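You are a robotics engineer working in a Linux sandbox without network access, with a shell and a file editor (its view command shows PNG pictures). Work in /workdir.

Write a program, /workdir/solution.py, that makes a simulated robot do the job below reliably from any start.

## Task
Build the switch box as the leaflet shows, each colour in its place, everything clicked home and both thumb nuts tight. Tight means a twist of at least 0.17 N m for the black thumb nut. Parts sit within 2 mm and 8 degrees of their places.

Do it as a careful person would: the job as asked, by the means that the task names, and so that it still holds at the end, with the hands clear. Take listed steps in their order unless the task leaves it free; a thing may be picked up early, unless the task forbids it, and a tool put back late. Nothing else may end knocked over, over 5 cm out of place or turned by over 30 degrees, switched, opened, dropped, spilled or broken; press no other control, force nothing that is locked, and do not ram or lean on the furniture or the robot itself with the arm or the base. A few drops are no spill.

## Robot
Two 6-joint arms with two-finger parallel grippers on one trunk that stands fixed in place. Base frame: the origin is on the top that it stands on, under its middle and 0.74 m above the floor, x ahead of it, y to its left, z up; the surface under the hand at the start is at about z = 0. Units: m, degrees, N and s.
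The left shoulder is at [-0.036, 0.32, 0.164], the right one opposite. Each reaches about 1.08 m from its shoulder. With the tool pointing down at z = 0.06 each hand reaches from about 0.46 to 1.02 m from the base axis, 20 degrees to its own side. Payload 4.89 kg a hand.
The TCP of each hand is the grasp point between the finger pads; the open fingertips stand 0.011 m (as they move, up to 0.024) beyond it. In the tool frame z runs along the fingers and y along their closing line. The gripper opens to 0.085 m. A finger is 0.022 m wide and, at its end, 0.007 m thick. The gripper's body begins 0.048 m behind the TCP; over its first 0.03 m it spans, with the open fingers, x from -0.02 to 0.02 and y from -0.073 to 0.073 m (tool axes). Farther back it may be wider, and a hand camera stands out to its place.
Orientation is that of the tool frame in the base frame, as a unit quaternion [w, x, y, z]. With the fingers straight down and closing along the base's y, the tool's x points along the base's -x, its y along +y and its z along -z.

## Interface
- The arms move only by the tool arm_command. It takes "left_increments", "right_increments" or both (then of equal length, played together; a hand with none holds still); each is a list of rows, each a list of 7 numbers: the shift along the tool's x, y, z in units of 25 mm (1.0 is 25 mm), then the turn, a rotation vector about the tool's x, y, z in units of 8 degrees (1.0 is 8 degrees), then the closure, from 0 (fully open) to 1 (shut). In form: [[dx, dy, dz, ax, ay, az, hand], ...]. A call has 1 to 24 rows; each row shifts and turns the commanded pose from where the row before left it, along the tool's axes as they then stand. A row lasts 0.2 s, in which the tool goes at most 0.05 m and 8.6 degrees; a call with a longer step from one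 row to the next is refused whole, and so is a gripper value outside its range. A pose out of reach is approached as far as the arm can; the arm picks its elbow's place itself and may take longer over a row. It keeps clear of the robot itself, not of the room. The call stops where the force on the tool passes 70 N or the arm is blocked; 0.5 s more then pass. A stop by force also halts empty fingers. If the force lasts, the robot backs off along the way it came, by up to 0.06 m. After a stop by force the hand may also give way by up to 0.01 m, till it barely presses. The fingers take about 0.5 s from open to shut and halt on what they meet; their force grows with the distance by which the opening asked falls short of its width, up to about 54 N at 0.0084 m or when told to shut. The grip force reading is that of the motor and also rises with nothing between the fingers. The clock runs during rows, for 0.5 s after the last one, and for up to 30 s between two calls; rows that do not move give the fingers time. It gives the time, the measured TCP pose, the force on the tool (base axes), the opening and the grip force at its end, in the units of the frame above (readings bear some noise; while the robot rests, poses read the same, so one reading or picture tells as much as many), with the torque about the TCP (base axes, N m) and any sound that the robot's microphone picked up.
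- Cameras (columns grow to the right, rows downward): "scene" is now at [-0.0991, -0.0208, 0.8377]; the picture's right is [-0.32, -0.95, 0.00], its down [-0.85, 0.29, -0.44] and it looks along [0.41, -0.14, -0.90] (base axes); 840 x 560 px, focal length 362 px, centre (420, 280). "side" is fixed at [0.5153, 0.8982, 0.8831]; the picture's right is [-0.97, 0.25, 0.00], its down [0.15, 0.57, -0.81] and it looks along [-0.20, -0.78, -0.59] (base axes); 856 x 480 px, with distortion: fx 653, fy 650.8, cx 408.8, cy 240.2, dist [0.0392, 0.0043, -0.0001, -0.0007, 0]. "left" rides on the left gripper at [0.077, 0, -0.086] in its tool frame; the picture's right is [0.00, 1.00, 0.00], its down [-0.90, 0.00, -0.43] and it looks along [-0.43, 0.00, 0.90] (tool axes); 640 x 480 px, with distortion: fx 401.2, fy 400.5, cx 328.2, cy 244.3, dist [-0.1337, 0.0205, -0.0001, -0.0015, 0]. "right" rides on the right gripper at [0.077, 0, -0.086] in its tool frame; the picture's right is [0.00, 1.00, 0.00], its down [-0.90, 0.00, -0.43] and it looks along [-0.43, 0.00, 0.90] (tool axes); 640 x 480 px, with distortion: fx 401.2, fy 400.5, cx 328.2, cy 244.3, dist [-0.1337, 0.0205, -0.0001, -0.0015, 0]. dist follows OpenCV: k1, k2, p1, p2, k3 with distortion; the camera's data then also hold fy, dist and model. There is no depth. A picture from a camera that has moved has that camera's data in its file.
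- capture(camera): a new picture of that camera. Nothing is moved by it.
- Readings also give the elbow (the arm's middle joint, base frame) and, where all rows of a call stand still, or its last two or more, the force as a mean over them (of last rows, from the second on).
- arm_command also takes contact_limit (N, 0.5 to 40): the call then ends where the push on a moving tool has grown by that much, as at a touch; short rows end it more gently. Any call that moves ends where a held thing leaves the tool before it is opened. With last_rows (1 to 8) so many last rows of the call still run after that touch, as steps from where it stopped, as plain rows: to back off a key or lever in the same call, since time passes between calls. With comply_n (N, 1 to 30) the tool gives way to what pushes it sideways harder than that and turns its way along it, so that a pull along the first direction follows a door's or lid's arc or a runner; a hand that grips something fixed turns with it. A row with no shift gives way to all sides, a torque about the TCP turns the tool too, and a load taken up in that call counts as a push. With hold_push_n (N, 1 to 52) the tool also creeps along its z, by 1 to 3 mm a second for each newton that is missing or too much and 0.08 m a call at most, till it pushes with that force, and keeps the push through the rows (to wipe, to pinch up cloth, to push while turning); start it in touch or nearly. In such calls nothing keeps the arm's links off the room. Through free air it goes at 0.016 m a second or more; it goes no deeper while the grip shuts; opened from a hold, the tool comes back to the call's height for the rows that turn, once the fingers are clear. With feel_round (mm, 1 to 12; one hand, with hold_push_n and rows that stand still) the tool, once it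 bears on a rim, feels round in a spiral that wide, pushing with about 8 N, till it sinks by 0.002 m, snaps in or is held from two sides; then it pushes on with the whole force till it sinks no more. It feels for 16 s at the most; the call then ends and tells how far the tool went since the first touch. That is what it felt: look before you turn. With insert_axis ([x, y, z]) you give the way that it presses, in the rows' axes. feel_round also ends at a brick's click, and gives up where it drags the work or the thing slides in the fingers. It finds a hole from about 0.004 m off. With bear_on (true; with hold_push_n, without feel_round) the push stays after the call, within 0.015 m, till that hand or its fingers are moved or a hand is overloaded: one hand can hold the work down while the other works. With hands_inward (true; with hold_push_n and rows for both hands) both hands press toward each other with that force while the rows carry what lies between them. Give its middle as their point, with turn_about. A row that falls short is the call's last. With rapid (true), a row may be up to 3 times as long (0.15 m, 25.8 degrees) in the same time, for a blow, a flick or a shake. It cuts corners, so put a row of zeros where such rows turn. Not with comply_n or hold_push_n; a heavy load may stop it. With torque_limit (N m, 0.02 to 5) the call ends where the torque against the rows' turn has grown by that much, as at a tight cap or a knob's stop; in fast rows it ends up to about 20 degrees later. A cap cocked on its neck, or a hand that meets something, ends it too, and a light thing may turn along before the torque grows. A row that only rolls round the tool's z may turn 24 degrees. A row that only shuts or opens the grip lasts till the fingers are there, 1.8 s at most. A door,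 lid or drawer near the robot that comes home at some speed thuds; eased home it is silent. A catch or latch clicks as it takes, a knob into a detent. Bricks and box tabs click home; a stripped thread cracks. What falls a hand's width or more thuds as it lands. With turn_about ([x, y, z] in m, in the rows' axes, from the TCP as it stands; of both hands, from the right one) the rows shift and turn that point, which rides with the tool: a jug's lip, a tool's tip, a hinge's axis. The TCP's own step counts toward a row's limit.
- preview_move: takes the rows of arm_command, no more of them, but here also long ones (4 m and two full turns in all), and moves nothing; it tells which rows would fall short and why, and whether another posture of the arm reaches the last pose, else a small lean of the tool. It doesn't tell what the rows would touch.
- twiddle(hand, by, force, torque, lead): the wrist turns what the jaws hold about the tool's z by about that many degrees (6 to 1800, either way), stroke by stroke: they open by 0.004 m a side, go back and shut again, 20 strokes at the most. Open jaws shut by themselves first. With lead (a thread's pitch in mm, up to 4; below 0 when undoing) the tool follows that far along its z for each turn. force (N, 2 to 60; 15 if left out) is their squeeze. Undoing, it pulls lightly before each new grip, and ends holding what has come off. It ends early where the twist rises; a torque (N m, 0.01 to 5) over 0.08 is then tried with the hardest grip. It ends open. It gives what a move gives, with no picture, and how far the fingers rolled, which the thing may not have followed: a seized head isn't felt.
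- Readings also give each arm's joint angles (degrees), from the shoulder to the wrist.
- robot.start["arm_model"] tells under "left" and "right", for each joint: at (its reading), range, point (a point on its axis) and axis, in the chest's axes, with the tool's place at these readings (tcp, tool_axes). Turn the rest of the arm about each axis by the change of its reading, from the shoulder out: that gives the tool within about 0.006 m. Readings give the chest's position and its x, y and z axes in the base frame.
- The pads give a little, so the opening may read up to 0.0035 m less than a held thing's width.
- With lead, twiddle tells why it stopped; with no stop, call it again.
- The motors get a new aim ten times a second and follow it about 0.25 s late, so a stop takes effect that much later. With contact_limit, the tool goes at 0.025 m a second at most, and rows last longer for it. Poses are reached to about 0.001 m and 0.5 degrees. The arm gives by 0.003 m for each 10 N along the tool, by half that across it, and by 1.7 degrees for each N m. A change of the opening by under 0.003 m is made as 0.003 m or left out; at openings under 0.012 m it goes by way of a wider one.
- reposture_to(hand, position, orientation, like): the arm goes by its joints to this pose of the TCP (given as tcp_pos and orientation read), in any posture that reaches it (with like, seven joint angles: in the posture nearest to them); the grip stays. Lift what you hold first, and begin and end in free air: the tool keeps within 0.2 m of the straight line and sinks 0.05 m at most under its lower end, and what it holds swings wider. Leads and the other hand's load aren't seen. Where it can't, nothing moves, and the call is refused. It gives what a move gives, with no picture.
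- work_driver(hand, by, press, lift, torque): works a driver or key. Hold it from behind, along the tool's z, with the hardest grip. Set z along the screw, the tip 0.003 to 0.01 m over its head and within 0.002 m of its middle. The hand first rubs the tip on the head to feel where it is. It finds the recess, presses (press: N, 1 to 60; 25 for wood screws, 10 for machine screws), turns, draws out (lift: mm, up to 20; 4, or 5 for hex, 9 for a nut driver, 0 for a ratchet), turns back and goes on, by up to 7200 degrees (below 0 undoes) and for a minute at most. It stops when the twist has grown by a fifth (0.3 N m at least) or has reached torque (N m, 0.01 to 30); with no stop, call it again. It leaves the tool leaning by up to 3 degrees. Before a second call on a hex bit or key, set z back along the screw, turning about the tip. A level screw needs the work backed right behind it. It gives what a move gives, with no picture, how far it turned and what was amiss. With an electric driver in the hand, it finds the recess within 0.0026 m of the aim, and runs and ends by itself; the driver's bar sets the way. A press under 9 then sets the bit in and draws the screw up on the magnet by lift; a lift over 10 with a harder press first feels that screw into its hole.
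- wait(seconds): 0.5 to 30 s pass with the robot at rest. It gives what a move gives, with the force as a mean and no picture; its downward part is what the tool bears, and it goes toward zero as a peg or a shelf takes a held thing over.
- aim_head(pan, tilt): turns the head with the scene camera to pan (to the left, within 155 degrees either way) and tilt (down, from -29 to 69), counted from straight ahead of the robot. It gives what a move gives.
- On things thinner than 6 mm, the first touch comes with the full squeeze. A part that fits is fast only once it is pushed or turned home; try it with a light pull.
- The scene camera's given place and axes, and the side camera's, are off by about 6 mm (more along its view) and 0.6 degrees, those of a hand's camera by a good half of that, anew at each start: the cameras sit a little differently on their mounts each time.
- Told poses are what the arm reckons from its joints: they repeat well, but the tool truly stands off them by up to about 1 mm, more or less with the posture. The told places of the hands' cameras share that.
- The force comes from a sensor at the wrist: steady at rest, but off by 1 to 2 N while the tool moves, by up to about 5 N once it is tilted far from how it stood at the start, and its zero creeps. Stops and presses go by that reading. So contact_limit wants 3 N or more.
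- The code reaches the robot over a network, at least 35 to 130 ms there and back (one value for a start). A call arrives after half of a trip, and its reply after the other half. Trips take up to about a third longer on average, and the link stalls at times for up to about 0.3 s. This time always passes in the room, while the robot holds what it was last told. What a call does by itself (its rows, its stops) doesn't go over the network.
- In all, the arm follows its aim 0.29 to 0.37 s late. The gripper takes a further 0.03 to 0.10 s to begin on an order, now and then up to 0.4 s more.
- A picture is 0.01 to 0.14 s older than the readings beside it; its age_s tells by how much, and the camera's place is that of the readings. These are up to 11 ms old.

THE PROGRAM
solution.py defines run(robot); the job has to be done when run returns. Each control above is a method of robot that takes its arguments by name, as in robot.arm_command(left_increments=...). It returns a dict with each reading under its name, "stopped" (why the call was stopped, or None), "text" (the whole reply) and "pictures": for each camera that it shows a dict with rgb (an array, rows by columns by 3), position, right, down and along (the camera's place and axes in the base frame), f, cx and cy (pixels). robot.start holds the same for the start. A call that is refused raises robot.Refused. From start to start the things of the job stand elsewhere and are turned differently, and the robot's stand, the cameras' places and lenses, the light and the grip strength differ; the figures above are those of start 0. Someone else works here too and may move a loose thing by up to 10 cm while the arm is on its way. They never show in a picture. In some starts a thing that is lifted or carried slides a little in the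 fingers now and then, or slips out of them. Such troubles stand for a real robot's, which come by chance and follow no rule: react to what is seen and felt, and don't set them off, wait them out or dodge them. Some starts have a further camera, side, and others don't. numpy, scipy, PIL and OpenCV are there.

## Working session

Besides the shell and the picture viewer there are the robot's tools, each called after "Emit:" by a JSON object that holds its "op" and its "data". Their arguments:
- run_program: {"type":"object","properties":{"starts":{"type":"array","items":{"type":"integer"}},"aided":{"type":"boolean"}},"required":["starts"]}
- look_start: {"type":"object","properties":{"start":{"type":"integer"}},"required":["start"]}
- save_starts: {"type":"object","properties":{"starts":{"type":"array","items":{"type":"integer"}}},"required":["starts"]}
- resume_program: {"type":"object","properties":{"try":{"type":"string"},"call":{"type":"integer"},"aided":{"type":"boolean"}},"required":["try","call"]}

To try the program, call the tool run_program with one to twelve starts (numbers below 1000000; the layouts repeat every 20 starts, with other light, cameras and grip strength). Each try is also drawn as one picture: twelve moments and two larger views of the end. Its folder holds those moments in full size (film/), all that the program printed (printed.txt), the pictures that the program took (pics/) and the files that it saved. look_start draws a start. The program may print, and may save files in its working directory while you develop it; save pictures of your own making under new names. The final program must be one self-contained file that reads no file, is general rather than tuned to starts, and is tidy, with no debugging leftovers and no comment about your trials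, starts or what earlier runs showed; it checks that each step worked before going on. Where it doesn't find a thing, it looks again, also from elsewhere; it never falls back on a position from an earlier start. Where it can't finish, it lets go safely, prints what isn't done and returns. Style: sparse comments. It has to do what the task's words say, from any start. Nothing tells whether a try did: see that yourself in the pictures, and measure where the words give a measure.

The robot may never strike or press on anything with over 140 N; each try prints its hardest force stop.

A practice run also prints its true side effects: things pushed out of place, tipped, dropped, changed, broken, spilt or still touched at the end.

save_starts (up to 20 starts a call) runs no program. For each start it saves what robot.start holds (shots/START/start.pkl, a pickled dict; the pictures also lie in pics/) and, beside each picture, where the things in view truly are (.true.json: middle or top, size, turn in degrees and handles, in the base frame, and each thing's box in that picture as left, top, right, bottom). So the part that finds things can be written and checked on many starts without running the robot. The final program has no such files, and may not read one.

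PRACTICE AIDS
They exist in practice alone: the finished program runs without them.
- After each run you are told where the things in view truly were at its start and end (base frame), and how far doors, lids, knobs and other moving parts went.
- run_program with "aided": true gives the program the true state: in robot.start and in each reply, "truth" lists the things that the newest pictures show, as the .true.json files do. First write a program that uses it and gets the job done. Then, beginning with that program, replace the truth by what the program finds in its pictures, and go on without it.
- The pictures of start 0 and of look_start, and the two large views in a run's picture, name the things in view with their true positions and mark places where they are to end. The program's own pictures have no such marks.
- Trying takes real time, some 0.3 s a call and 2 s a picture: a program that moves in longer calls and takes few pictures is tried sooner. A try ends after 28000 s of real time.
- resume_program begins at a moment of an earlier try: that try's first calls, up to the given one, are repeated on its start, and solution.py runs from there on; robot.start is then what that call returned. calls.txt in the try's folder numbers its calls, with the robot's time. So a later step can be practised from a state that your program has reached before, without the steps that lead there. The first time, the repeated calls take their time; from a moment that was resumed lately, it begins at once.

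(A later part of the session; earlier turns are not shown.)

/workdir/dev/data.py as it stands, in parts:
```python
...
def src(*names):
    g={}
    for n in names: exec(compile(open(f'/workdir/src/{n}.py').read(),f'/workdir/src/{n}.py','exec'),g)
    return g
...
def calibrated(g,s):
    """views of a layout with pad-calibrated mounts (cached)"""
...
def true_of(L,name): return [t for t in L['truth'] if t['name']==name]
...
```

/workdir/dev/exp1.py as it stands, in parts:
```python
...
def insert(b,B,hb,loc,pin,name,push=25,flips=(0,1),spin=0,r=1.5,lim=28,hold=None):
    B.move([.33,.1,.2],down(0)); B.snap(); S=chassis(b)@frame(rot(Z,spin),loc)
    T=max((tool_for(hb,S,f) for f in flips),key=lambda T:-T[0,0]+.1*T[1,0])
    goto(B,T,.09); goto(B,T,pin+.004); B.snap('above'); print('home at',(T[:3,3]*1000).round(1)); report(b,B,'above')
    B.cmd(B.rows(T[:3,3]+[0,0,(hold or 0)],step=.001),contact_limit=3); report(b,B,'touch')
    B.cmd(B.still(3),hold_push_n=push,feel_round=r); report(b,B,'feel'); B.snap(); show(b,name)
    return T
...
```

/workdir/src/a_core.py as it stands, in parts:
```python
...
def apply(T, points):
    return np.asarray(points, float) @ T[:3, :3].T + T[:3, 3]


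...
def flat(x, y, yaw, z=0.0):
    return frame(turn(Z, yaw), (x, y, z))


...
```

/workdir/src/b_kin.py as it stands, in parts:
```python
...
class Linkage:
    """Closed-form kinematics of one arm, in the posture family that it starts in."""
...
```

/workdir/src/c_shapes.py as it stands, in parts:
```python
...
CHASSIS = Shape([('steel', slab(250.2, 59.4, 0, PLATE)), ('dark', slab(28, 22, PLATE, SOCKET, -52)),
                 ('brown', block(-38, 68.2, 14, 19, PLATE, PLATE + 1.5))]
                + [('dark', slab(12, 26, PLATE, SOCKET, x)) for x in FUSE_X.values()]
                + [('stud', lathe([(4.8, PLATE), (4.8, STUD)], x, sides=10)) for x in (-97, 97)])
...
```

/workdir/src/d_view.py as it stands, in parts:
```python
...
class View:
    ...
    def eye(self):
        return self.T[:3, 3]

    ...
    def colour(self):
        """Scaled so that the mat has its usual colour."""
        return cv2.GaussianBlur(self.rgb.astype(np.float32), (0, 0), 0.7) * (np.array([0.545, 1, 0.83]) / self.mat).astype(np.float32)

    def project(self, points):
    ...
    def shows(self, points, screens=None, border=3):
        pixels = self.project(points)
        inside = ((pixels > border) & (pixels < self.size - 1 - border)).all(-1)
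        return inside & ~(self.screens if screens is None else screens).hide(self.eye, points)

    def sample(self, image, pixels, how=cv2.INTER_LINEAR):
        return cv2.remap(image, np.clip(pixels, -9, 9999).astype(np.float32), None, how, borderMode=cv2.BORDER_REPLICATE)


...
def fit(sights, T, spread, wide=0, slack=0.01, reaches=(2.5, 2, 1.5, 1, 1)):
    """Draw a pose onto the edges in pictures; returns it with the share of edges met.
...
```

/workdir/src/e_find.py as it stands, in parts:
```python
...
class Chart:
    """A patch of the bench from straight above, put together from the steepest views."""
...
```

```bash
cd /workdir; cat > tmp/t.py <<'EOF'
import sys,time; sys.path.insert(0,'dev')
from data import *
g=src('a_core','b_kin','c_shapes','d_view','e_find'); globals().update(g)
np.set_printoptions(suppress=True,precision=2,linewidth=160)
L,V,m=calibrated(g,15); st=L['start']
for h in('left','right'):
    lk=Linkage(st['arm_model'][h],np.array(st['chest position'])); print(h,lk.limits.tolist(),lk.base,lk.upper,lk.fore,lk.offset,lk.link,lk.tool)
def tint(c): v=c.mean(-1)+.1; return np.array([(c[0]-c[1])/v,((c[0]+c[1])/2-c[2])/v,np.log(v)])
P=np.array([.425,-.283,.016])
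for v in V:
    if v.tag=='survey' and v.shows(P): print([tint(v.sample(v.colour,v.project(P+d)[None,None])[0,0]) for d in((.0045,0,0),(-.0045,0,0),(0,0,0))])
# carton tint
L,V,m=calibrated(g,13); c=Chart([v for v in V if v.tag=='survey'],(0,-.8),(.8,.8),.004,0.)
for p in((.6,-.35),(.56,-.3),(.62,-.4),(.58,-.65),(.56,.62)): i,j=((np.array(p)-c.low)/.004).astype(int); print(tint(c.colour[i,j]))
# tool source
for srcn in(0,1):
  E=[]
  for s in range(20):
    L,V,m=calibrated(g,s); t=true_of(L,'steel chassis')[0]; T0=flat(*t['centre'][:2],t['yaw']); o=[]
    for v in V:
        if srcn: v.T=v.p['pose']@m[v.hand]
        if v.tag=='survey' and v.shows(apply(T0,CHASSIS.points)).mean()>.95: o.append((fit([(v,CHASSIS,np.eye(4),None)],T0,(2,2,3,.2,.2,1),6)[0][:3,3]-T0[:3,3])*1000)
    E+=o
  print(srcn,np.mean(E,0),np.std(E,0))
EOF
python3 tmp/t.py
```

```text
left [[-170.0, 170.0], [-95.0, 112.0], [2.0, 164.0], [-66.0, 273.0], [-170.0, 170.0], [-175.0, 175.0]] [0.06 0.42 0.16] 0.4250466179803958 0.3920003857068032 -0.13395939 0.10000735000000001 0.24207024412902123
right [[-170.0, 170.0], [-95.0, 112.0], [2.0, 164.0], [-66.0, 273.0], [-170.0, 170.0], [-175.0, 175.0]] [ 0.06 -0.42  0.16] 0.4250090078315598 0.3920025734467783 0.13403175 0.10002477000000008 0.24208011805298274
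[array([0.14, 0.72, 0.26], dtype=float32), array([0.07, 0.46, 0.34], dtype=float32), array([ 0.14,  0.79, -0.01], dtype=float32)]
[array([ 0.26,  0.76, -0.32], dtype=float32), array([ 0.23,  0.62, -0.6 ], dtype=float32), array([ 0.27,  0.77, -0.2 ], dtype=float32)]
[array([0.16, 0.64, 0.52], dtype=float32), array([0.1 , 0.5 , 0.48], dtype=float32), array([0.2 , 0.78, 0.  ], dtype=float32)]
[array([0.08, 0.5 , 0.59], dtype=float32), array([0.07, 0.39, 0.47], dtype=float32), array([ 0.15,  0.65, -0.1 ], dtype=float32)]
[array([0.25, 0.68, 0.03], dtype=float32), array([ 0.26,  0.68, -0.02], dtype=float32), array([ 0.36,  0.89, -0.49], dtype=float32)]
[array([0.24, 0.64, 0.02], dtype=float32), array([ 0.26,  0.7 , -0.1 ], dtype=float32), array([ 0.31,  0.78, -0.34], dtype=float32)]
[0.24 0.43 0.29]
[ 0.24  0.5  -0.  ]
[0.26 0.41 0.29]
[0.32 0.57 0.24]
[-0.1   0.02 -0.  ]
0 [ 0.05 -0.01 -0.93] [0.78 0.94 0.95]
1 [ 0.01  0.11 -0.77] [0.71 0.69 0.89]
```

```bash
cd /workdir; ls; wc -l src/*.py dev/*.py; cat dev/build.sh; cat src/a_core.py src/b_kin.py
```

```text
__pycache__
dev
pics
runs
shots
solution.py
src
start0
tmp
  164 src/a_core.py
  110 src/b_kin.py
  100 src/c_shapes.py
  162 src/d_view.py
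  220 src/e_find.py
  235 src/f_hand.py
   43 dev/ba.py
   42 dev/base0.py
   61 dev/base1.py
   36 dev/cam.py
   32 dev/close0.py
   97 dev/data.py
   81 dev/exp1.py
   16 dev/lay.py
   16 dev/meas.py
   20 dev/mont.py
   28 dev/survey0.py
   18 dev/t_big.py
   34 dev/t_cal.py
   11 dev/t_chart.py
   37 dev/t_col.py
   11 dev/t_col2.py
   31 dev/t_find.py
   16 dev/t_fing.py
   15 dev/t_grip.py
   11 dev/t_kin.py
   13 dev/t_large.py
   25 dev/t_noise.py
    9 dev/t_noise2.py
   12 dev/t_nut.py
   20 dev/t_parts.py
   14 dev/t_pole.py
   12 dev/t_room.py
   12 dev/t_see.py
   12 dev/t_tray.py
   35 dev/t_tune.py
 1811 total
#!/bin/bash
cd /workdir; cat src/[a-z]_*.py "$@" > solution.py; python3 -m py_compile solution.py && wc -l solution.py
import functools
import itertools

import cv2
import numpy as np
from scipy import fft, ndimage
from scipy.spatial import ConvexHull
from scipy.spatial.transform import Rotation

X, Y, Z = np.eye(3)
MM = 0.001
DOWN = np.diag([-1.0, 1.0, -1.0])


class Trouble(Exception):
    """A step did not work; it may be tried again."""


# ---------------------------------------------------------------- geometry

def unit(v):
    v = np.asarray(v, float)
    return v / np.maximum(np.linalg.norm(v, axis=-1, keepdims=True), 1e-12)


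def norm(v):
    return np.linalg.norm(v, axis=-1)


def cross(a, b):
    a, b = np.asarray(a, float), np.asarray(b, float)
    return a[..., [1, 2, 0]] * b[..., [2, 0, 1]] - a[..., [2, 0, 1]] * b[..., [1, 2, 0]]


def dot(a, b):
    return (a * b).sum(-1)


def expm(v):
    return cv2.Rodrigues(np.asarray(v, float))[0]


def logm(R):
    return Rotation.from_matrix(R).as_rotvec()


def turn(axis, deg):
    return expm(unit(axis) * np.radians(deg))


def angle(Ra, Rb):
    return np.degrees(np.arccos(np.clip(((Ra * Rb).sum((-1, -2)) - 1) / 2, -1, 1)))


def frame(R=None, p=(0, 0, 0)):
    T = np.eye(4)
    if R is not None:
        T[:3, :3] = R
    T[:3, 3] = p
    return T


def inv(T):
    return frame(T[:3, :3].T, -T[:3, :3].T @ T[:3, 3])


def apply(T, points):
    return np.asarray(points, float) @ T[:3, :3].T + T[:3, 3]


def moved(T, shift):
    return frame(T[:3, :3], T[:3, 3] + shift)


def axes(y, z):
    z = unit(z)
    x = unit(cross(y, z))
    return np.stack([x, cross(z, x), z], -1)


def heading(T):
    return np.degrees(np.arctan2(T[1, 0], T[0, 0]))


def flat(x, y, yaw, z=0.0):
    return frame(turn(Z, yaw), (x, y, z))


class Boxes:
    """Oriented boxes: centres, axes (as columns) and half sizes."""

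    def __init__(self, c=(), R=(), h=()):
        self.c = np.reshape(c, (-1, 3))
        self.R = np.reshape(R, (-1, 3, 3))
        self.h = np.reshape(h, (-1, 3))

    @staticmethod
    def spans(rows):
        """From rows of x0, x1, y0, y1, z0, z1 in millimetres."""
        r = np.reshape(rows, (-1, 3, 2)) * MM
        return Boxes(r.mean(2), np.tile(np.eye(3), (len(r), 1, 1)), abs(r[..., 1] - r[..., 0]) / 2)

    def __add__(self, other):
        return Boxes(np.r_[self.c, other.c], np.r_[self.R, other.R], np.r_[self.h, other.h])

    def __getitem__(self, which):
        return Boxes(self.c[which], self.R[which], self.h[which])

    def __len__(self):
        return len(self.c)

    def at(self, T):
        """Copies at one or more poses, pose by pose."""
        T = np.reshape(T, (-1, 4, 4))
        c = np.einsum('tij,bj->tbi', T[:, :3, :3], self.c) + T[:, None, :3, 3]
        return Boxes(c, T[:, None, :3, :3] @ self.R, np.tile(self.h, (len(T), 1)))

    def grown(self, by):
        return Boxes(self.c, self.R, self.h + by)

    def reach(self):
        return np.einsum('bij,bj->bi', abs(self.R), self.h)

    def corners(self):
        signs = np.array(list(itertools.product((-1, 1), repeat=3)))
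        return self.c[:, None] + np.einsum('bij,bkj->bki', self.R, signs * self.h[:, None])

    def distance(self, points):
        """From each point to the nearest box."""
        if not len(self):
            return np.ones(np.shape(points)[:-1])
        local = np.einsum('...bi,bij->...bj', np.asarray(points)[..., None, :] - self.c, self.R)
        over = abs(local) - self.h
        return (norm(np.maximum(over, 0)) + np.minimum(over.max(-1), 0)).min(-1)

    def hide(self, eye, points):
        """Which of the points lie behind a box, seen from the eye."""
        rays = np.reshape(points, (-1, 3)) - eye
        out = np.zeros(len(rays), bool)
        if len(rays):
            way, away = unit(rays.mean(0)), self.c - eye
            cone = np.arccos(np.clip((unit(rays) @ way).min(), -1, 1)) + np.arcsin(np.minimum(norm(self.h) / norm(away), 1))
            for k in np.flatnonzero((unit(away) @ way > np.cos(np.minimum(cone, 3))) | (norm(self.h) > norm(away))):
                slope = self.R[k].T @ rays.T + 1e-12
                middle, half = (away[k] @ self.R[k])[:, None] / slope, self.h[k][:, None] / abs(slope)
                enter = (middle - half).max(0)
                out |= (enter < (middle + half).min(0)) & (enter < 1) & (enter > 0)
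        return out.reshape(np.shape(points)[:-1])

    def gaps(self, other, cap=0.03):
        """For each box a lower bound of its distance to the others; below zero where they overlap."""
        out = np.full(len(self), cap)
        if not len(other) or not len(self):
            return out
        near = abs(self.c[:, None] - other.c) < self.reach()[:, None] + other.reach() + cap
        i, j = np.nonzero(near.all(-1))
        A, B = self.R[i].transpose(0, 2, 1), other.R[j].transpose(0, 2, 1)
        mixed = cross(A[:, :, None], B[:, None]).reshape(-1, 9, 3)
        ways = np.concatenate([A, B, unit(mixed)], 1)
        gap = (abs(ways @ (self.c[i] - other.c[j])[..., None]) - abs(ways @ self.R[i]) @ self.h[i][..., None]
               - abs(ways @ other.R[j]) @ other.h[j][..., None])[..., 0]
        gap[:, 6:][norm(mixed) < 1e-3] = -1
        np.minimum.at(out, i, gap.max(1))
        return out


# ---------------------------------------------------------------- arm and hand models

class Linkage:
    """Closed-form kinematics of one arm, in the posture family that it starts in."""

    def __init__(self, model, chest):
        joints = [0, 1, 3, 4, 5, 6]
        point = np.array(model['point'])[joints] + chest
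        across = np.array(model['axis'])[1]
        self.limits = np.array(model['range'])[joints]
        self.base = point[0]
        self.side = np.sign(self.base[1])
        self.upper, self.fore = norm(cross(point[2:4] - point[1:3], across))
        self.offset = dot(point[4] - point[0], across)
        self.link = abs(dot(point[5] - point[4], np.array(model['axis'])[5]))
        self.tool = norm(np.array(model['tcp']) + chest - point[4] - self.link * self.side * np.array(model['axis'])[5])

    def chain(self, q):
        """Tool pose, the joints' places and the axis across the arm's plane."""
        a = np.radians(q)
        u = np.stack([np.cos(a[..., 0]), -self.side * np.sin(a[..., 0]), 0 * a[..., 0]], -1)
        n = cross(Z, u)

        def way(lean):
            return np.sin(lean)[..., None] * u + np.cos(lean)[..., None] * Z

        elbow = self.base + self.upper * way(a[..., 1])
        wrist = elbow + self.fore * way(a[..., 1] + a[..., 2])
        e = way(a[..., 1] + a[..., 2] - a[..., 3] + np.pi / 2)
        centre = wrist + self.offset * n + self.link * e
        z = np.sin(a[..., 4:5]) * cross(n, e) - self.side * np.cos(a[..., 4:5]) * n
        x = -np.cos(a[..., 5:]) * e + self.side * np.sin(a[..., 5:]) * cross(z, e)
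        T = np.zeros(a.shape[:-1] + (4, 4))
        T[..., :3, :] = np.stack([x, cross(z, x), z, centre + self.tool * z], -1)
        T[..., 3, 3] = 1
        return T, elbow, wrist, centre, n

    def forward(self, q):
        return self.chain(q)[0]

    def inverse(self, T, spare=2.0):
        """Joint angles for one or more poses; NaN where out of reach."""
        x, z = T[..., :3, 0], T[..., :3, 2]
        centre = T[..., :3, 3] - self.tool * z - self.base
        with np.errstate(invalid='ignore'):
            yaw = np.arctan2(centre[..., 1], centre[..., 0]) - np.arcsin(self.offset / norm(centre[..., :2]))
            u = np.stack([np.cos(yaw), np.sin(yaw), 0 * yaw], -1)
            n = cross(Z, u)
            e = unit(cross(z, n))
            wrist = centre - self.link * e
            out, up = dot(wrist, u), wrist[..., 2]
            bend = np.arccos((out ** 2 + up ** 2 - self.upper ** 2 - self.fore ** 2) / (2 * self.upper * self.fore))
            lean = np.arctan2(out, up) - np.arctan2(self.fore * np.sin(bend), self.upper + self.fore * np.cos(bend))
            pitch = (lean + bend + np.pi / 2 - np.arctan2(dot(e, u), e[..., 2]) + 1.3) % (2 * np.pi) - 1.3
            roll = np.arctan2(self.side * dot(x, cross(z, e)), -dot(x, e))
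            q = np.degrees(np.stack([-self.side * yaw, lean, bend, pitch, np.arccos(-self.side * dot(z, n)), roll], -1))
            good = ((q > self.limits[:, 0] + spare) & (q < self.limits[:, 1] - spare)).all(-1)
            good &= (q[..., 2] > 12) & (q[..., 2] < 157) & (abs(q[..., 4] - 90) < 72) & (dot(centre, u) > 0.04)
        return np.where(good[..., None], q, np.nan)

    def balls(self, q):
        """Spheres that cover the links; also their radii and the link of each."""
        T, elbow, wrist, centre, n = self.chain(q)
        side = n * np.sign(self.offset)
        base = self.base + 0 * n
        corner = wrist + abs(self.offset) * side
        links = [(base * [1, 1, 0] + 0.02 * Z, base * [1, 1, 0] + 0.03 * Z, 0.078, 1),
                 (base * [1, 1, 0] + 0.07 * Z, base + 0.02 * Z, 0.064, 4),
                 (base + 0.04 * side, base + 0.15 * side, 0.068, 4),
                 (base + 0.138 * side, elbow + 0.138 * side, 0.056, 12),
                 (elbow, elbow + 0.15 * side, 0.066, 5),
                 (elbow + 0.007 * side, wrist + 0.007 * side, 0.047, 12),
                 (wrist - 0.01 * side, corner, 0.047, 5),
                 (corner, centre, 0.047, 4),
                 (centre - 0.015 * T[..., :3, 2], centre + 0.1 * T[..., :3, 2], 0.044, 5)]
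        places = [a[..., None, :] + np.linspace(0, 1, k)[:, None] * (b - a)[..., None, :] for a, b, _, k in links]
        counts = [link[3] for link in links]
        return np.concatenate(places, -2), np.repeat([link[2] for link in links], counts), np.repeat(range(9), counts)


def tip(width):
    """How far the fingertips stand beyond the TCP."""
    return np.sqrt(0.05715 ** 2 - (width / 2 - 0.0057) ** 2) - 0.0326


def strut(a, b, wide, thick):
    a, b = np.array([0, *a]) * MM, np.array([0, *b]) * MM
    return Boxes((a + b) / 2, axes(cross(b - a, X), b - a), (wide * MM, thick * MM, norm(b - a) / 2))


def gripper(width):
    """The hand in the tool frame; the first four boxes are the fingertips."""
    h, t, s = width / 2 / MM, tip(width) / MM, width / 0.085
    out = Boxes.spans([[-11, 11, k * h, k * (h + 7), t - 38, t] for k in (-1, 1)]
                      + [[-8.5, 8.5, k * (h + 7), k * (h + 13.5), t - 44, t - 6] for k in (-1, 1)]
                      + [[-13.5, 13.5, k * (h + 1), k * (h + 26 + 5 * s), t - 60, t - 45] for k in (-1, 1)])
    for k in (-1, 1):
        out += strut((k * (h + 23 + 6 * s), t - 50), (k * (62 + 5 * s), -73 - 25 * s), 14, 7.5)
        out += strut((k * (h + 7), t - 52), (k * 13, -88), 19.5, 6)
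    return out + Boxes.spans([[-20, 20, -30, 30, -62, -48], [-30, 30, -44, 44, -105, -62], [-38, 38, -38, 38, -150, -95],
                              [-56, -35, -18, 18, -127, -83], [36, 99, -19, 19, -122, -82]])


MOUNT = frame(turn(Y, -25.5) @ turn(Z, 90), (0.0769, 0, -0.0858))
TABLE = Boxes.spans([-100, 800, -1500, 1500, -100, 0])
MAST = (Boxes.spans([[-50, 50, -30, 30, 0, 45], [-30, 30, -50, 50, 0, 45], [-40, 40, -40, 40, 0, 75],
                     [-135, 70, -33, 33, 68, 104], [-200, -50, -70, 70, 760, 900]])
        + Boxes((-0.085, 0, 0.45), turn(Y, -11.5), (0.028, 0.025, 0.37)))
```

```bash
cd /workdir; cat src/c_shapes.py src/d_view.py
```

```text
# ---------------------------------------------------------------- shapes of the things (millimetres)

def block(x0, x1, y0, y1, z0, z1):
    return np.array(list(itertools.product((x0, x1), (y0, y1), (z0, z1))), float)


def slab(long, wide, z0, z1, x=0.0, y=0.0):
    return block(x - long / 2, x + long / 2, y - wide / 2, y + wide / 2, z0, z1)


def lathe(profile, x=0.0, y=0.0, sides=16):
    """From pairs of diameter and height."""
    a = (np.arange(sides) + 0.5) * 2 * np.pi / sides
    r = (1 + 1 / np.cos(np.pi / sides)) / 4
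    return np.array([(x + d * r * np.cos(t), y + d * r * np.sin(t), z) for d, z in profile for t in a])


class Shape:
    """Convex solids, each with its material. Marks take up no room; stains have no clear edge either."""

    def __init__(self, solids, marks=(), stains=()):
        planes, edges, sides, self.spans, self.materials = [], [], [], [], []
        for k, (material, points) in enumerate([*solids, *marks, *stains]):
            hull = ConvexHull(points * MM)
            _, pick, face = np.unique(hull.equations.round(6) + 0.0, axis=0, return_index=True, return_inverse=True)
            for i, j in itertools.product(range(len(face)), range(3)):
                if face[i] < face[hull.neighbors[i, j]] and k < len(solids) + len(marks):
                    edges.append(hull.points[np.delete(hull.simplices[i], j)])
                    sides.append(len(planes) + face[[i, hull.neighbors[i, j]]])
            self.spans.append(slice(len(planes), len(planes) + len(pick)))
            self.materials += [material] * len(pick)
            planes += list(hull.equations[pick])
        self.normals, self.offsets = np.array(planes)[:, :3], -np.array(planes)[:, 3]
        self.edges, self.sides, self.materials = np.array(edges), np.array(sides), np.array(self.materials + [''])
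        self.points = np.concatenate([points for _, points in solids]) * MM
        self.boxes = Boxes.spans([np.c_[points.min(0), points.max(0)] for _, points in solids])
        self.middle = (self.points.min(0) + self.points.max(0)) / 2
        self.size = np.ptp(self.points, axis=0)
        self.radius = norm(self.points - self.middle).max()

    def cast(self, eyes, rays):
        """The face that each ray meets first, or -1."""
        room = (self.offsets[:, None] - self.normals @ np.reshape(eyes, (-1, 3)).T).astype(np.float32)
        slope = self.normals.astype(np.float32) @ rays.T.astype(np.float32)
        slope[slope == 0] = 1e-9
        far = room / slope
        enter, leave = np.where(slope < 0, far, 0), np.where(slope > 0, far, 9)
        depth, face = np.full(len(rays), 9.0), np.full(len(rays), -1)
        for span in self.spans:
            first = enter[span].max(0)
            hit = np.flatnonzero((first < leave[span].min(0)) & (first < depth))
            depth[hit], face[hit] = first[hit], span.start + enter[span][:, hit].argmax(0)
        return face


PLATE, SOCKET, DECK, STUD, FOAM = 4.3, 14.0, 56.0, 71.5, 13.0
FUSE_X = {'blue': -10, 'red': 14, 'yellow': 38, 'brown': 62}
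PANEL_X = {'red': -4, 'green': 20, 'yellow': 44, 'blue': 68}

CHASSIS = Shape([('steel', slab(250.2, 59.4, 0, PLATE)), ('dark', slab(28, 22, PLATE, SOCKET, -52)),
                 ('brown', block(-38, 68.2, 14, 19, PLATE, PLATE + 1.5))]
                + [('dark', slab(12, 26, PLATE, SOCKET, x)) for x in FUSE_X.values()]
                + [('stud', lathe([(4.8, PLATE), (4.8, STUD)], x, sides=10)) for x in (-97, 97)])
COVER = Shape([('grey', slab(220, 56, 0, DECK))],
              [('hole', slab(45.5, 26.4, DECK, DECK + 0.02, -52))]
              + [('hole', slab(12.8, 18.8, DECK, DECK + 0.02, x, -9)) for x in PANEL_X.values()]
              + [('hole', lathe([(10, DECK), (10, DECK + 0.02)], x, 17)) for x in PANEL_X.values()]
              + [('hole', lathe([(6, DECK), (6, DECK + 0.02)], x, sides=10)) for x in (-97, 97)])
TRAY = Shape([('steel', slab(208.7, 137, 0, FOAM - 1)), ('dark', slab(203.3, 131.6, 1, FOAM))])
LEAFLET = Shape([('grey', np.r_[block(0, 2, -210, 210, 0, 0), block(148, 150, -210, 210, 257, 257)])])
RELAY = Shape([('dark', slab(22.4, 15, 0, 24.7)), ('brass', slab(6.1, 0.8, -7.3, 0, 6.05))]
              + [('brass', slab(0.8, 5, -7.3, 0, -7.05, y)) for y in (-4.2, 4.2)])
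NUT = Shape([('dark', lathe([(24.7, 5.8), (24.7, 14.9), (22.6, 16)], sides=24)), ('brass', lathe([(13, 0), (13, 5.8)]))],
            [('black', lathe([(5.6, -0.02), (5.6, 16.02)], sides=10))])
METER = Shape([('dark', slab(47.7, 28.9, 0, 2)), ('dark', slab(45, 26, -19, 0))], stains=[('wine', slab(40, 21, 2, 2.02))])


def fuse(colour):
    return Shape([(colour, slab(4, 18.2, 0, 10.2)), (colour, slab(4.9, 18.8, 10.2, 12.2))]
                 + [('steel', np.r_[slab(0.7, 5.1, -5.4, 0, 0, y), slab(0.3, 3.4, -6.4, 0, 0, y)]) for y in (-4.65, 4.65)])


def rocker(colour):
    key = np.array([(x, y, z) for x in (-4.9, 4.9) for y, z in ((-6.9, 2), (7.4, 2), (-7.3, 4.7), (6.6, 7.3))])
    return Shape([('dark', slab(12.3, 18.4, -14, 0)), ('dark', slab(15, 20.9, 0, 2)), (colour, key)]
                 + [('steel', slab(4.7, 0.8, -20, -14, 0, y)) for y in (-3.5, 3.5)])


def lamp(colour):
    return Shape([('dark', lathe([(8, -17.1), (9.6, -15.6), (9.6, 0)])), ('stud', lathe([(12.6, 0), (12.6, 2.1)])),
                  (colour, lathe([(10.7, 2.1), (10.7, 8.2), (8.9, 10.6), (4, 11.5)]))])


def pads(width):
    h, t = width / 2 / MM + 0.05, tip(width) / MM
    rim = [(k * (6 + 5.1 * np.cos(a)), t - 5.1 + 5.1 * np.sin(a)) for k in (-1, 1) for a in np.linspace(0, np.pi / 2, 6)]
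    return Shape([(material, np.array([(x, k * (h + y), z) for x, z in rim + [(-11.1, t - 37.6), (11.1, t - 37.6)] for y in depths]))
                  for k in (-1, 1) for material, depths in (('dark', (0, 1.55)), ('grey', (1.55, 6.5)))])


# ---------------------------------------------------------------- pictures

def camera_pose(picture):
    u, _, v = np.linalg.svd(np.array([picture['right'], picture['down'], picture['along']], float).T)
    return frame(u @ v, picture['position'])


class View:
    """A picture with its lens, its place and the boxes that block its sight."""

    def __init__(self, picture, T=None):
        self.rgb = np.ascontiguousarray(picture['rgb'][..., :3])
        self.T = camera_pose(picture) if T is None else T
        self.focal = np.array([picture['f'], picture.get('fy', picture['f'])], float)
        self.centre = np.array([picture['cx'], picture['cy']], float)
        self.dist = np.array(picture.get('dist', [0] * 5), float)
        self.size = np.array(self.rgb.shape[1::-1])
        self.screens = Boxes()
        self.mat = mat_colour([self])

    @property
    def eye(self):
        return self.T[:3, 3]

    def light(self):
        return cv2.GaussianBlur((self.rgb.astype(np.float32) / 255) ** 2.2, (0, 0), 0.6)

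    def colour(self):
        """Scaled so that the mat has its usual colour."""
        return cv2.GaussianBlur(self.rgb.astype(np.float32), (0, 0), 0.7) * (np.array([0.545, 1, 0.83]) / self.mat).astype(np.float32)

    def project(self, points):
        q = (np.asarray(points, float) - self.eye) @ self.T[:3, :3]
        depth = np.maximum(q[..., 2], 1e-3)
        x, y = q[..., 0] / depth, q[..., 1] / depth
        r = np.minimum(x * x + y * y, 2.0)
        k1, k2, p1, p2, k3 = self.dist
        gain = 1 + r * (k1 + r * (k2 + r * k3))
        bent = np.stack([x * gain + 2 * p1 * x * y + p2 * (r + 2 * x * x), y * gain + p1 * (r + 2 * y * y) + 2 * p2 * x * y], -1)
        return bent * self.focal + self.centre

    def shows(self, points, screens=None, border=3):
        pixels = self.project(points)
        inside = ((pixels > border) & (pixels < self.size - 1 - border)).all(-1)
        return inside & ~(self.screens if screens is None else screens).hide(self.eye, points)

    def sample(self, image, pixels, how=cv2.INTER_LINEAR):
        return cv2.remap(image, np.clip(pixels, -9, 9999).astype(np.float32), None, how, borderMode=cv2.BORDER_REPLICATE)


def mat_colour(views):
    rgb = np.concatenate([view.rgb[::8, ::8].reshape(-1, 3) for view in views]).astype(float)
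    green = (rgb[:, 1] > 1.25 * rgb[:, 0]) & (rgb[:, 1] > 1.03 * rgb[:, 2]) & (rgb[:, 1] > 40)
    return np.median(rgb[green], 0) if green.sum() > 100 else np.array([60.0, 112, 93])


def outline(view, shape, T, screens):
    """Points on the edges that the view shows, with their normals in the picture and their worth."""
    eye = apply(inv(T), view.eye)
    front = (shape.normals @ eye > shape.offsets)[shape.sides]
    sharp = dot(*shape.normals[shape.sides.T]) < 0.7
    keep = (front.sum(1) == 1) | (front.all(1) & sharp)
    ends, sides = shape.edges[keep], shape.sides[keep]
    pixels = view.project(apply(T, ends))
    length = np.minimum(norm(pixels[:, 1] - pixels[:, 0]), 900)
    counts = np.ceil(length / max(2.0, length.sum() / 900)).astype(int) * (length > 0.4)
    edge = np.repeat(np.arange(len(ends)), counts)
    share = (np.arange(len(edge)) - (np.cumsum(counts) - counts)[edge] + 0.5) / counts[edge]
    along = (ends[:, 1] - ends[:, 0])[edge]
    points = ends[edge, 0] + share[:, None] * along
    rays = points - eye
    across = unit(cross(along, rays)) * norm(rays)[:, None] / view.focal[0]
    faces = shape.cast(eye, np.concatenate([rays + k * across for k in (-0.03, 0.03, -2, 2)])).reshape(4, -1)
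    own = (faces[:2, :, None] == sides[edge]).any((0, 2))
    other = shape.materials[faces[0]] != shape.materials[faces[1]]
    crease = dot(*shape.normals[faces[:2]]) < 0.7
    roomy = (shape.materials[faces[:2]] == shape.materials[faces[2:]]).all(0)
    worth = own * np.where(other, np.where(roomy, 1, 0.4), 0.3 * crease * (faces[:2] == faces[2:]).all(0))
    worth *= np.minimum((length / np.maximum(counts, 1))[edge] / 2, 1)
    keep = (worth > 0) & view.shows(apply(T, points), screens, 6)
    points, across = points[keep], across[keep]
    normals = unit(view.project(apply(T, points + across)) - view.project(apply(T, points)))
    tangents = unit(view.project(apply(T, points + 0.01 * along[keep])) - view.project(apply(T, points)))
    return points, unit(normals - dot(normals, tangents)[:, None] * tangents), worth[keep]


def steps(view, pixels, normals, reach):
    """Steps in colour along each normal, in half pixels: how far off they lie and how clear they are."""
    offsets = np.arange(-2 * reach - 2, 2 * reach + 3) / 2
    lines = pixels[:, None] + offsets[:, None] * normals[:, None]
    colour = sum(view.sample(view.light, lines + k * normals[:, None, ::-1] * [1, -1], cv2.INTER_CUBIC) for k in (-0.8, 0.8)) / 2
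    rise = norm(colour[:, 2:] - colour[:, :-2])
    contrast = (rise / (norm(colour[:, 2:] + colour[:, :-2]) / 2 + 0.25 * view.light[::16, ::16].mean()))[:, 1:-1]
    a, b, c = rise[:, :-2], rise[:, 1:-1], rise[:, 2:]
    places = offsets[2:-2] + 0.25 * np.clip((a - c) / np.minimum(a - 2 * b + c, -1e-9), -1, 1)
    return places, contrast ** 2 / (contrast ** 2 + 0.08 ** 2) * ((b >= a) & (b > c))


def linearise(sights, T, shifts, reach):
    """For each edge point: its pixels per move of T and per shift of a picture, its worth and the steps near it."""
    parts = []
    for k, (view, shape, parent, screens) in enumerate(sights):
        points, normals, worth = outline(view, shape, parent @ T, screens)
        if len(points):
            pixels = view.project(apply(parent @ T, points))
            slope = np.stack([dot(view.project(apply(parent @ moved(T, 1e-5 * e), points)) - pixels, normals) for e in (X, Y, Z)], 1) / 1e-5
            arms = (points - sights[0][1].middle) @ T[:3, :3].T
            J = np.c_[slope, cross(arms, slope), np.kron(np.eye(len(sights))[k], normals)]
            parts.append((J, worth, *steps(view, pixels + shifts[2 * k:2 * k + 2], normals, reach)))
    return [np.concatenate(column) for column in zip(*parts)]


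def nudged(T, middle, step):
    R = expm(step[3:]) @ T[:3, :3]
    return frame(R, apply(T, middle) + step[:3] - R @ middle)


def best_jump(J, worth, clear, spread):
    """Try random moves for the one that meets the most steps."""
    random = np.random.default_rng(0)
    some = random.choice(len(J), 300, p=worth / worth.sum())
    J, clear, middle = J[some], clear[some], clear.shape[1] // 2
    moves = random.normal(size=(2500, 6)) * 1.3
    for blur, jitter in ((5, 0.25), (3.5, 0.12), (2.5, 0.06), (2, 0)):
        table = cv2.GaussianBlur(clear, (0, 1), blur) * blur * 2.5
        cells = np.clip(np.rint(2 * (moves * spread) @ J.T).astype(int) + middle, 0, 2 * middle)
        merit = np.minimum(table, 1)[np.arange(len(J)), cells].mean(1) - 0.004 * (moves ** 2).sum(1)
        best = moves[np.argsort(-merit)[:40]]
        moves = np.r_[best, np.repeat(best, 20, 0) + random.normal(size=(800, 6)) * jitter]
    return best[0] * spread


def fit(sights, T, spread, wide=0, slack=0.01, reaches=(2.5, 2, 1.5, 1, 1)):
    """Draw a pose onto the edges in pictures; returns it with the share of edges met.

    A sight is a view, a shape, the frame that T counts from and the boxes that hide the shape. Spread tells how
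    far T may be off along (mm) and about (degrees) that frame's axes. Wide is a first search and slack the error
    of each picture, both in pixels.
    """
    start, middle, share = T, sights[0][1].middle, 0.0
    shifts = np.zeros(2 * len(sights))
    spread = np.r_[np.array(spread, float) * np.repeat([MM, np.pi / 180], 3), shifts + slack]
    if wide and (found := linearise(sights, T, shifts, wide)):
        T = nudged(T, middle, best_jump(found[0][:, :6], found[1], found[3], spread[:6]))
    for reach in reaches:
        if not (found := linearise(sights, T, shifts, int(2 * reach) + 1)):
            return start, 0.0
        J, worth, places, clear = found
        off = np.r_[apply(T, middle) - apply(start, middle), logm(T[:3, :3] @ start[:3, :3].T), shifts]
        step = np.zeros(len(off))
        for _ in range(4):
            left = places - (J @ step)[:, None]
            pick = np.arange(len(J)), (clear * np.exp(-0.5 * (left / reach) ** 2)).argmax(1)
            weight = worth * clear[pick] / (1 + (left[pick] / (0.7 * reach)) ** 2) ** 2 / reach ** 2
            step = np.linalg.solve((J.T * weight) @ J + np.diag(spread ** -2), (J.T * weight) @ places[pick] - off / spread ** 2)
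        T, shifts = nudged(T, middle, step[:6]), shifts + step[6:]
        share = (worth * clear[pick] * np.exp(-0.5 * (left[pick] / 0.7) ** 2)).sum() / worth.sum()
    return T, share
```

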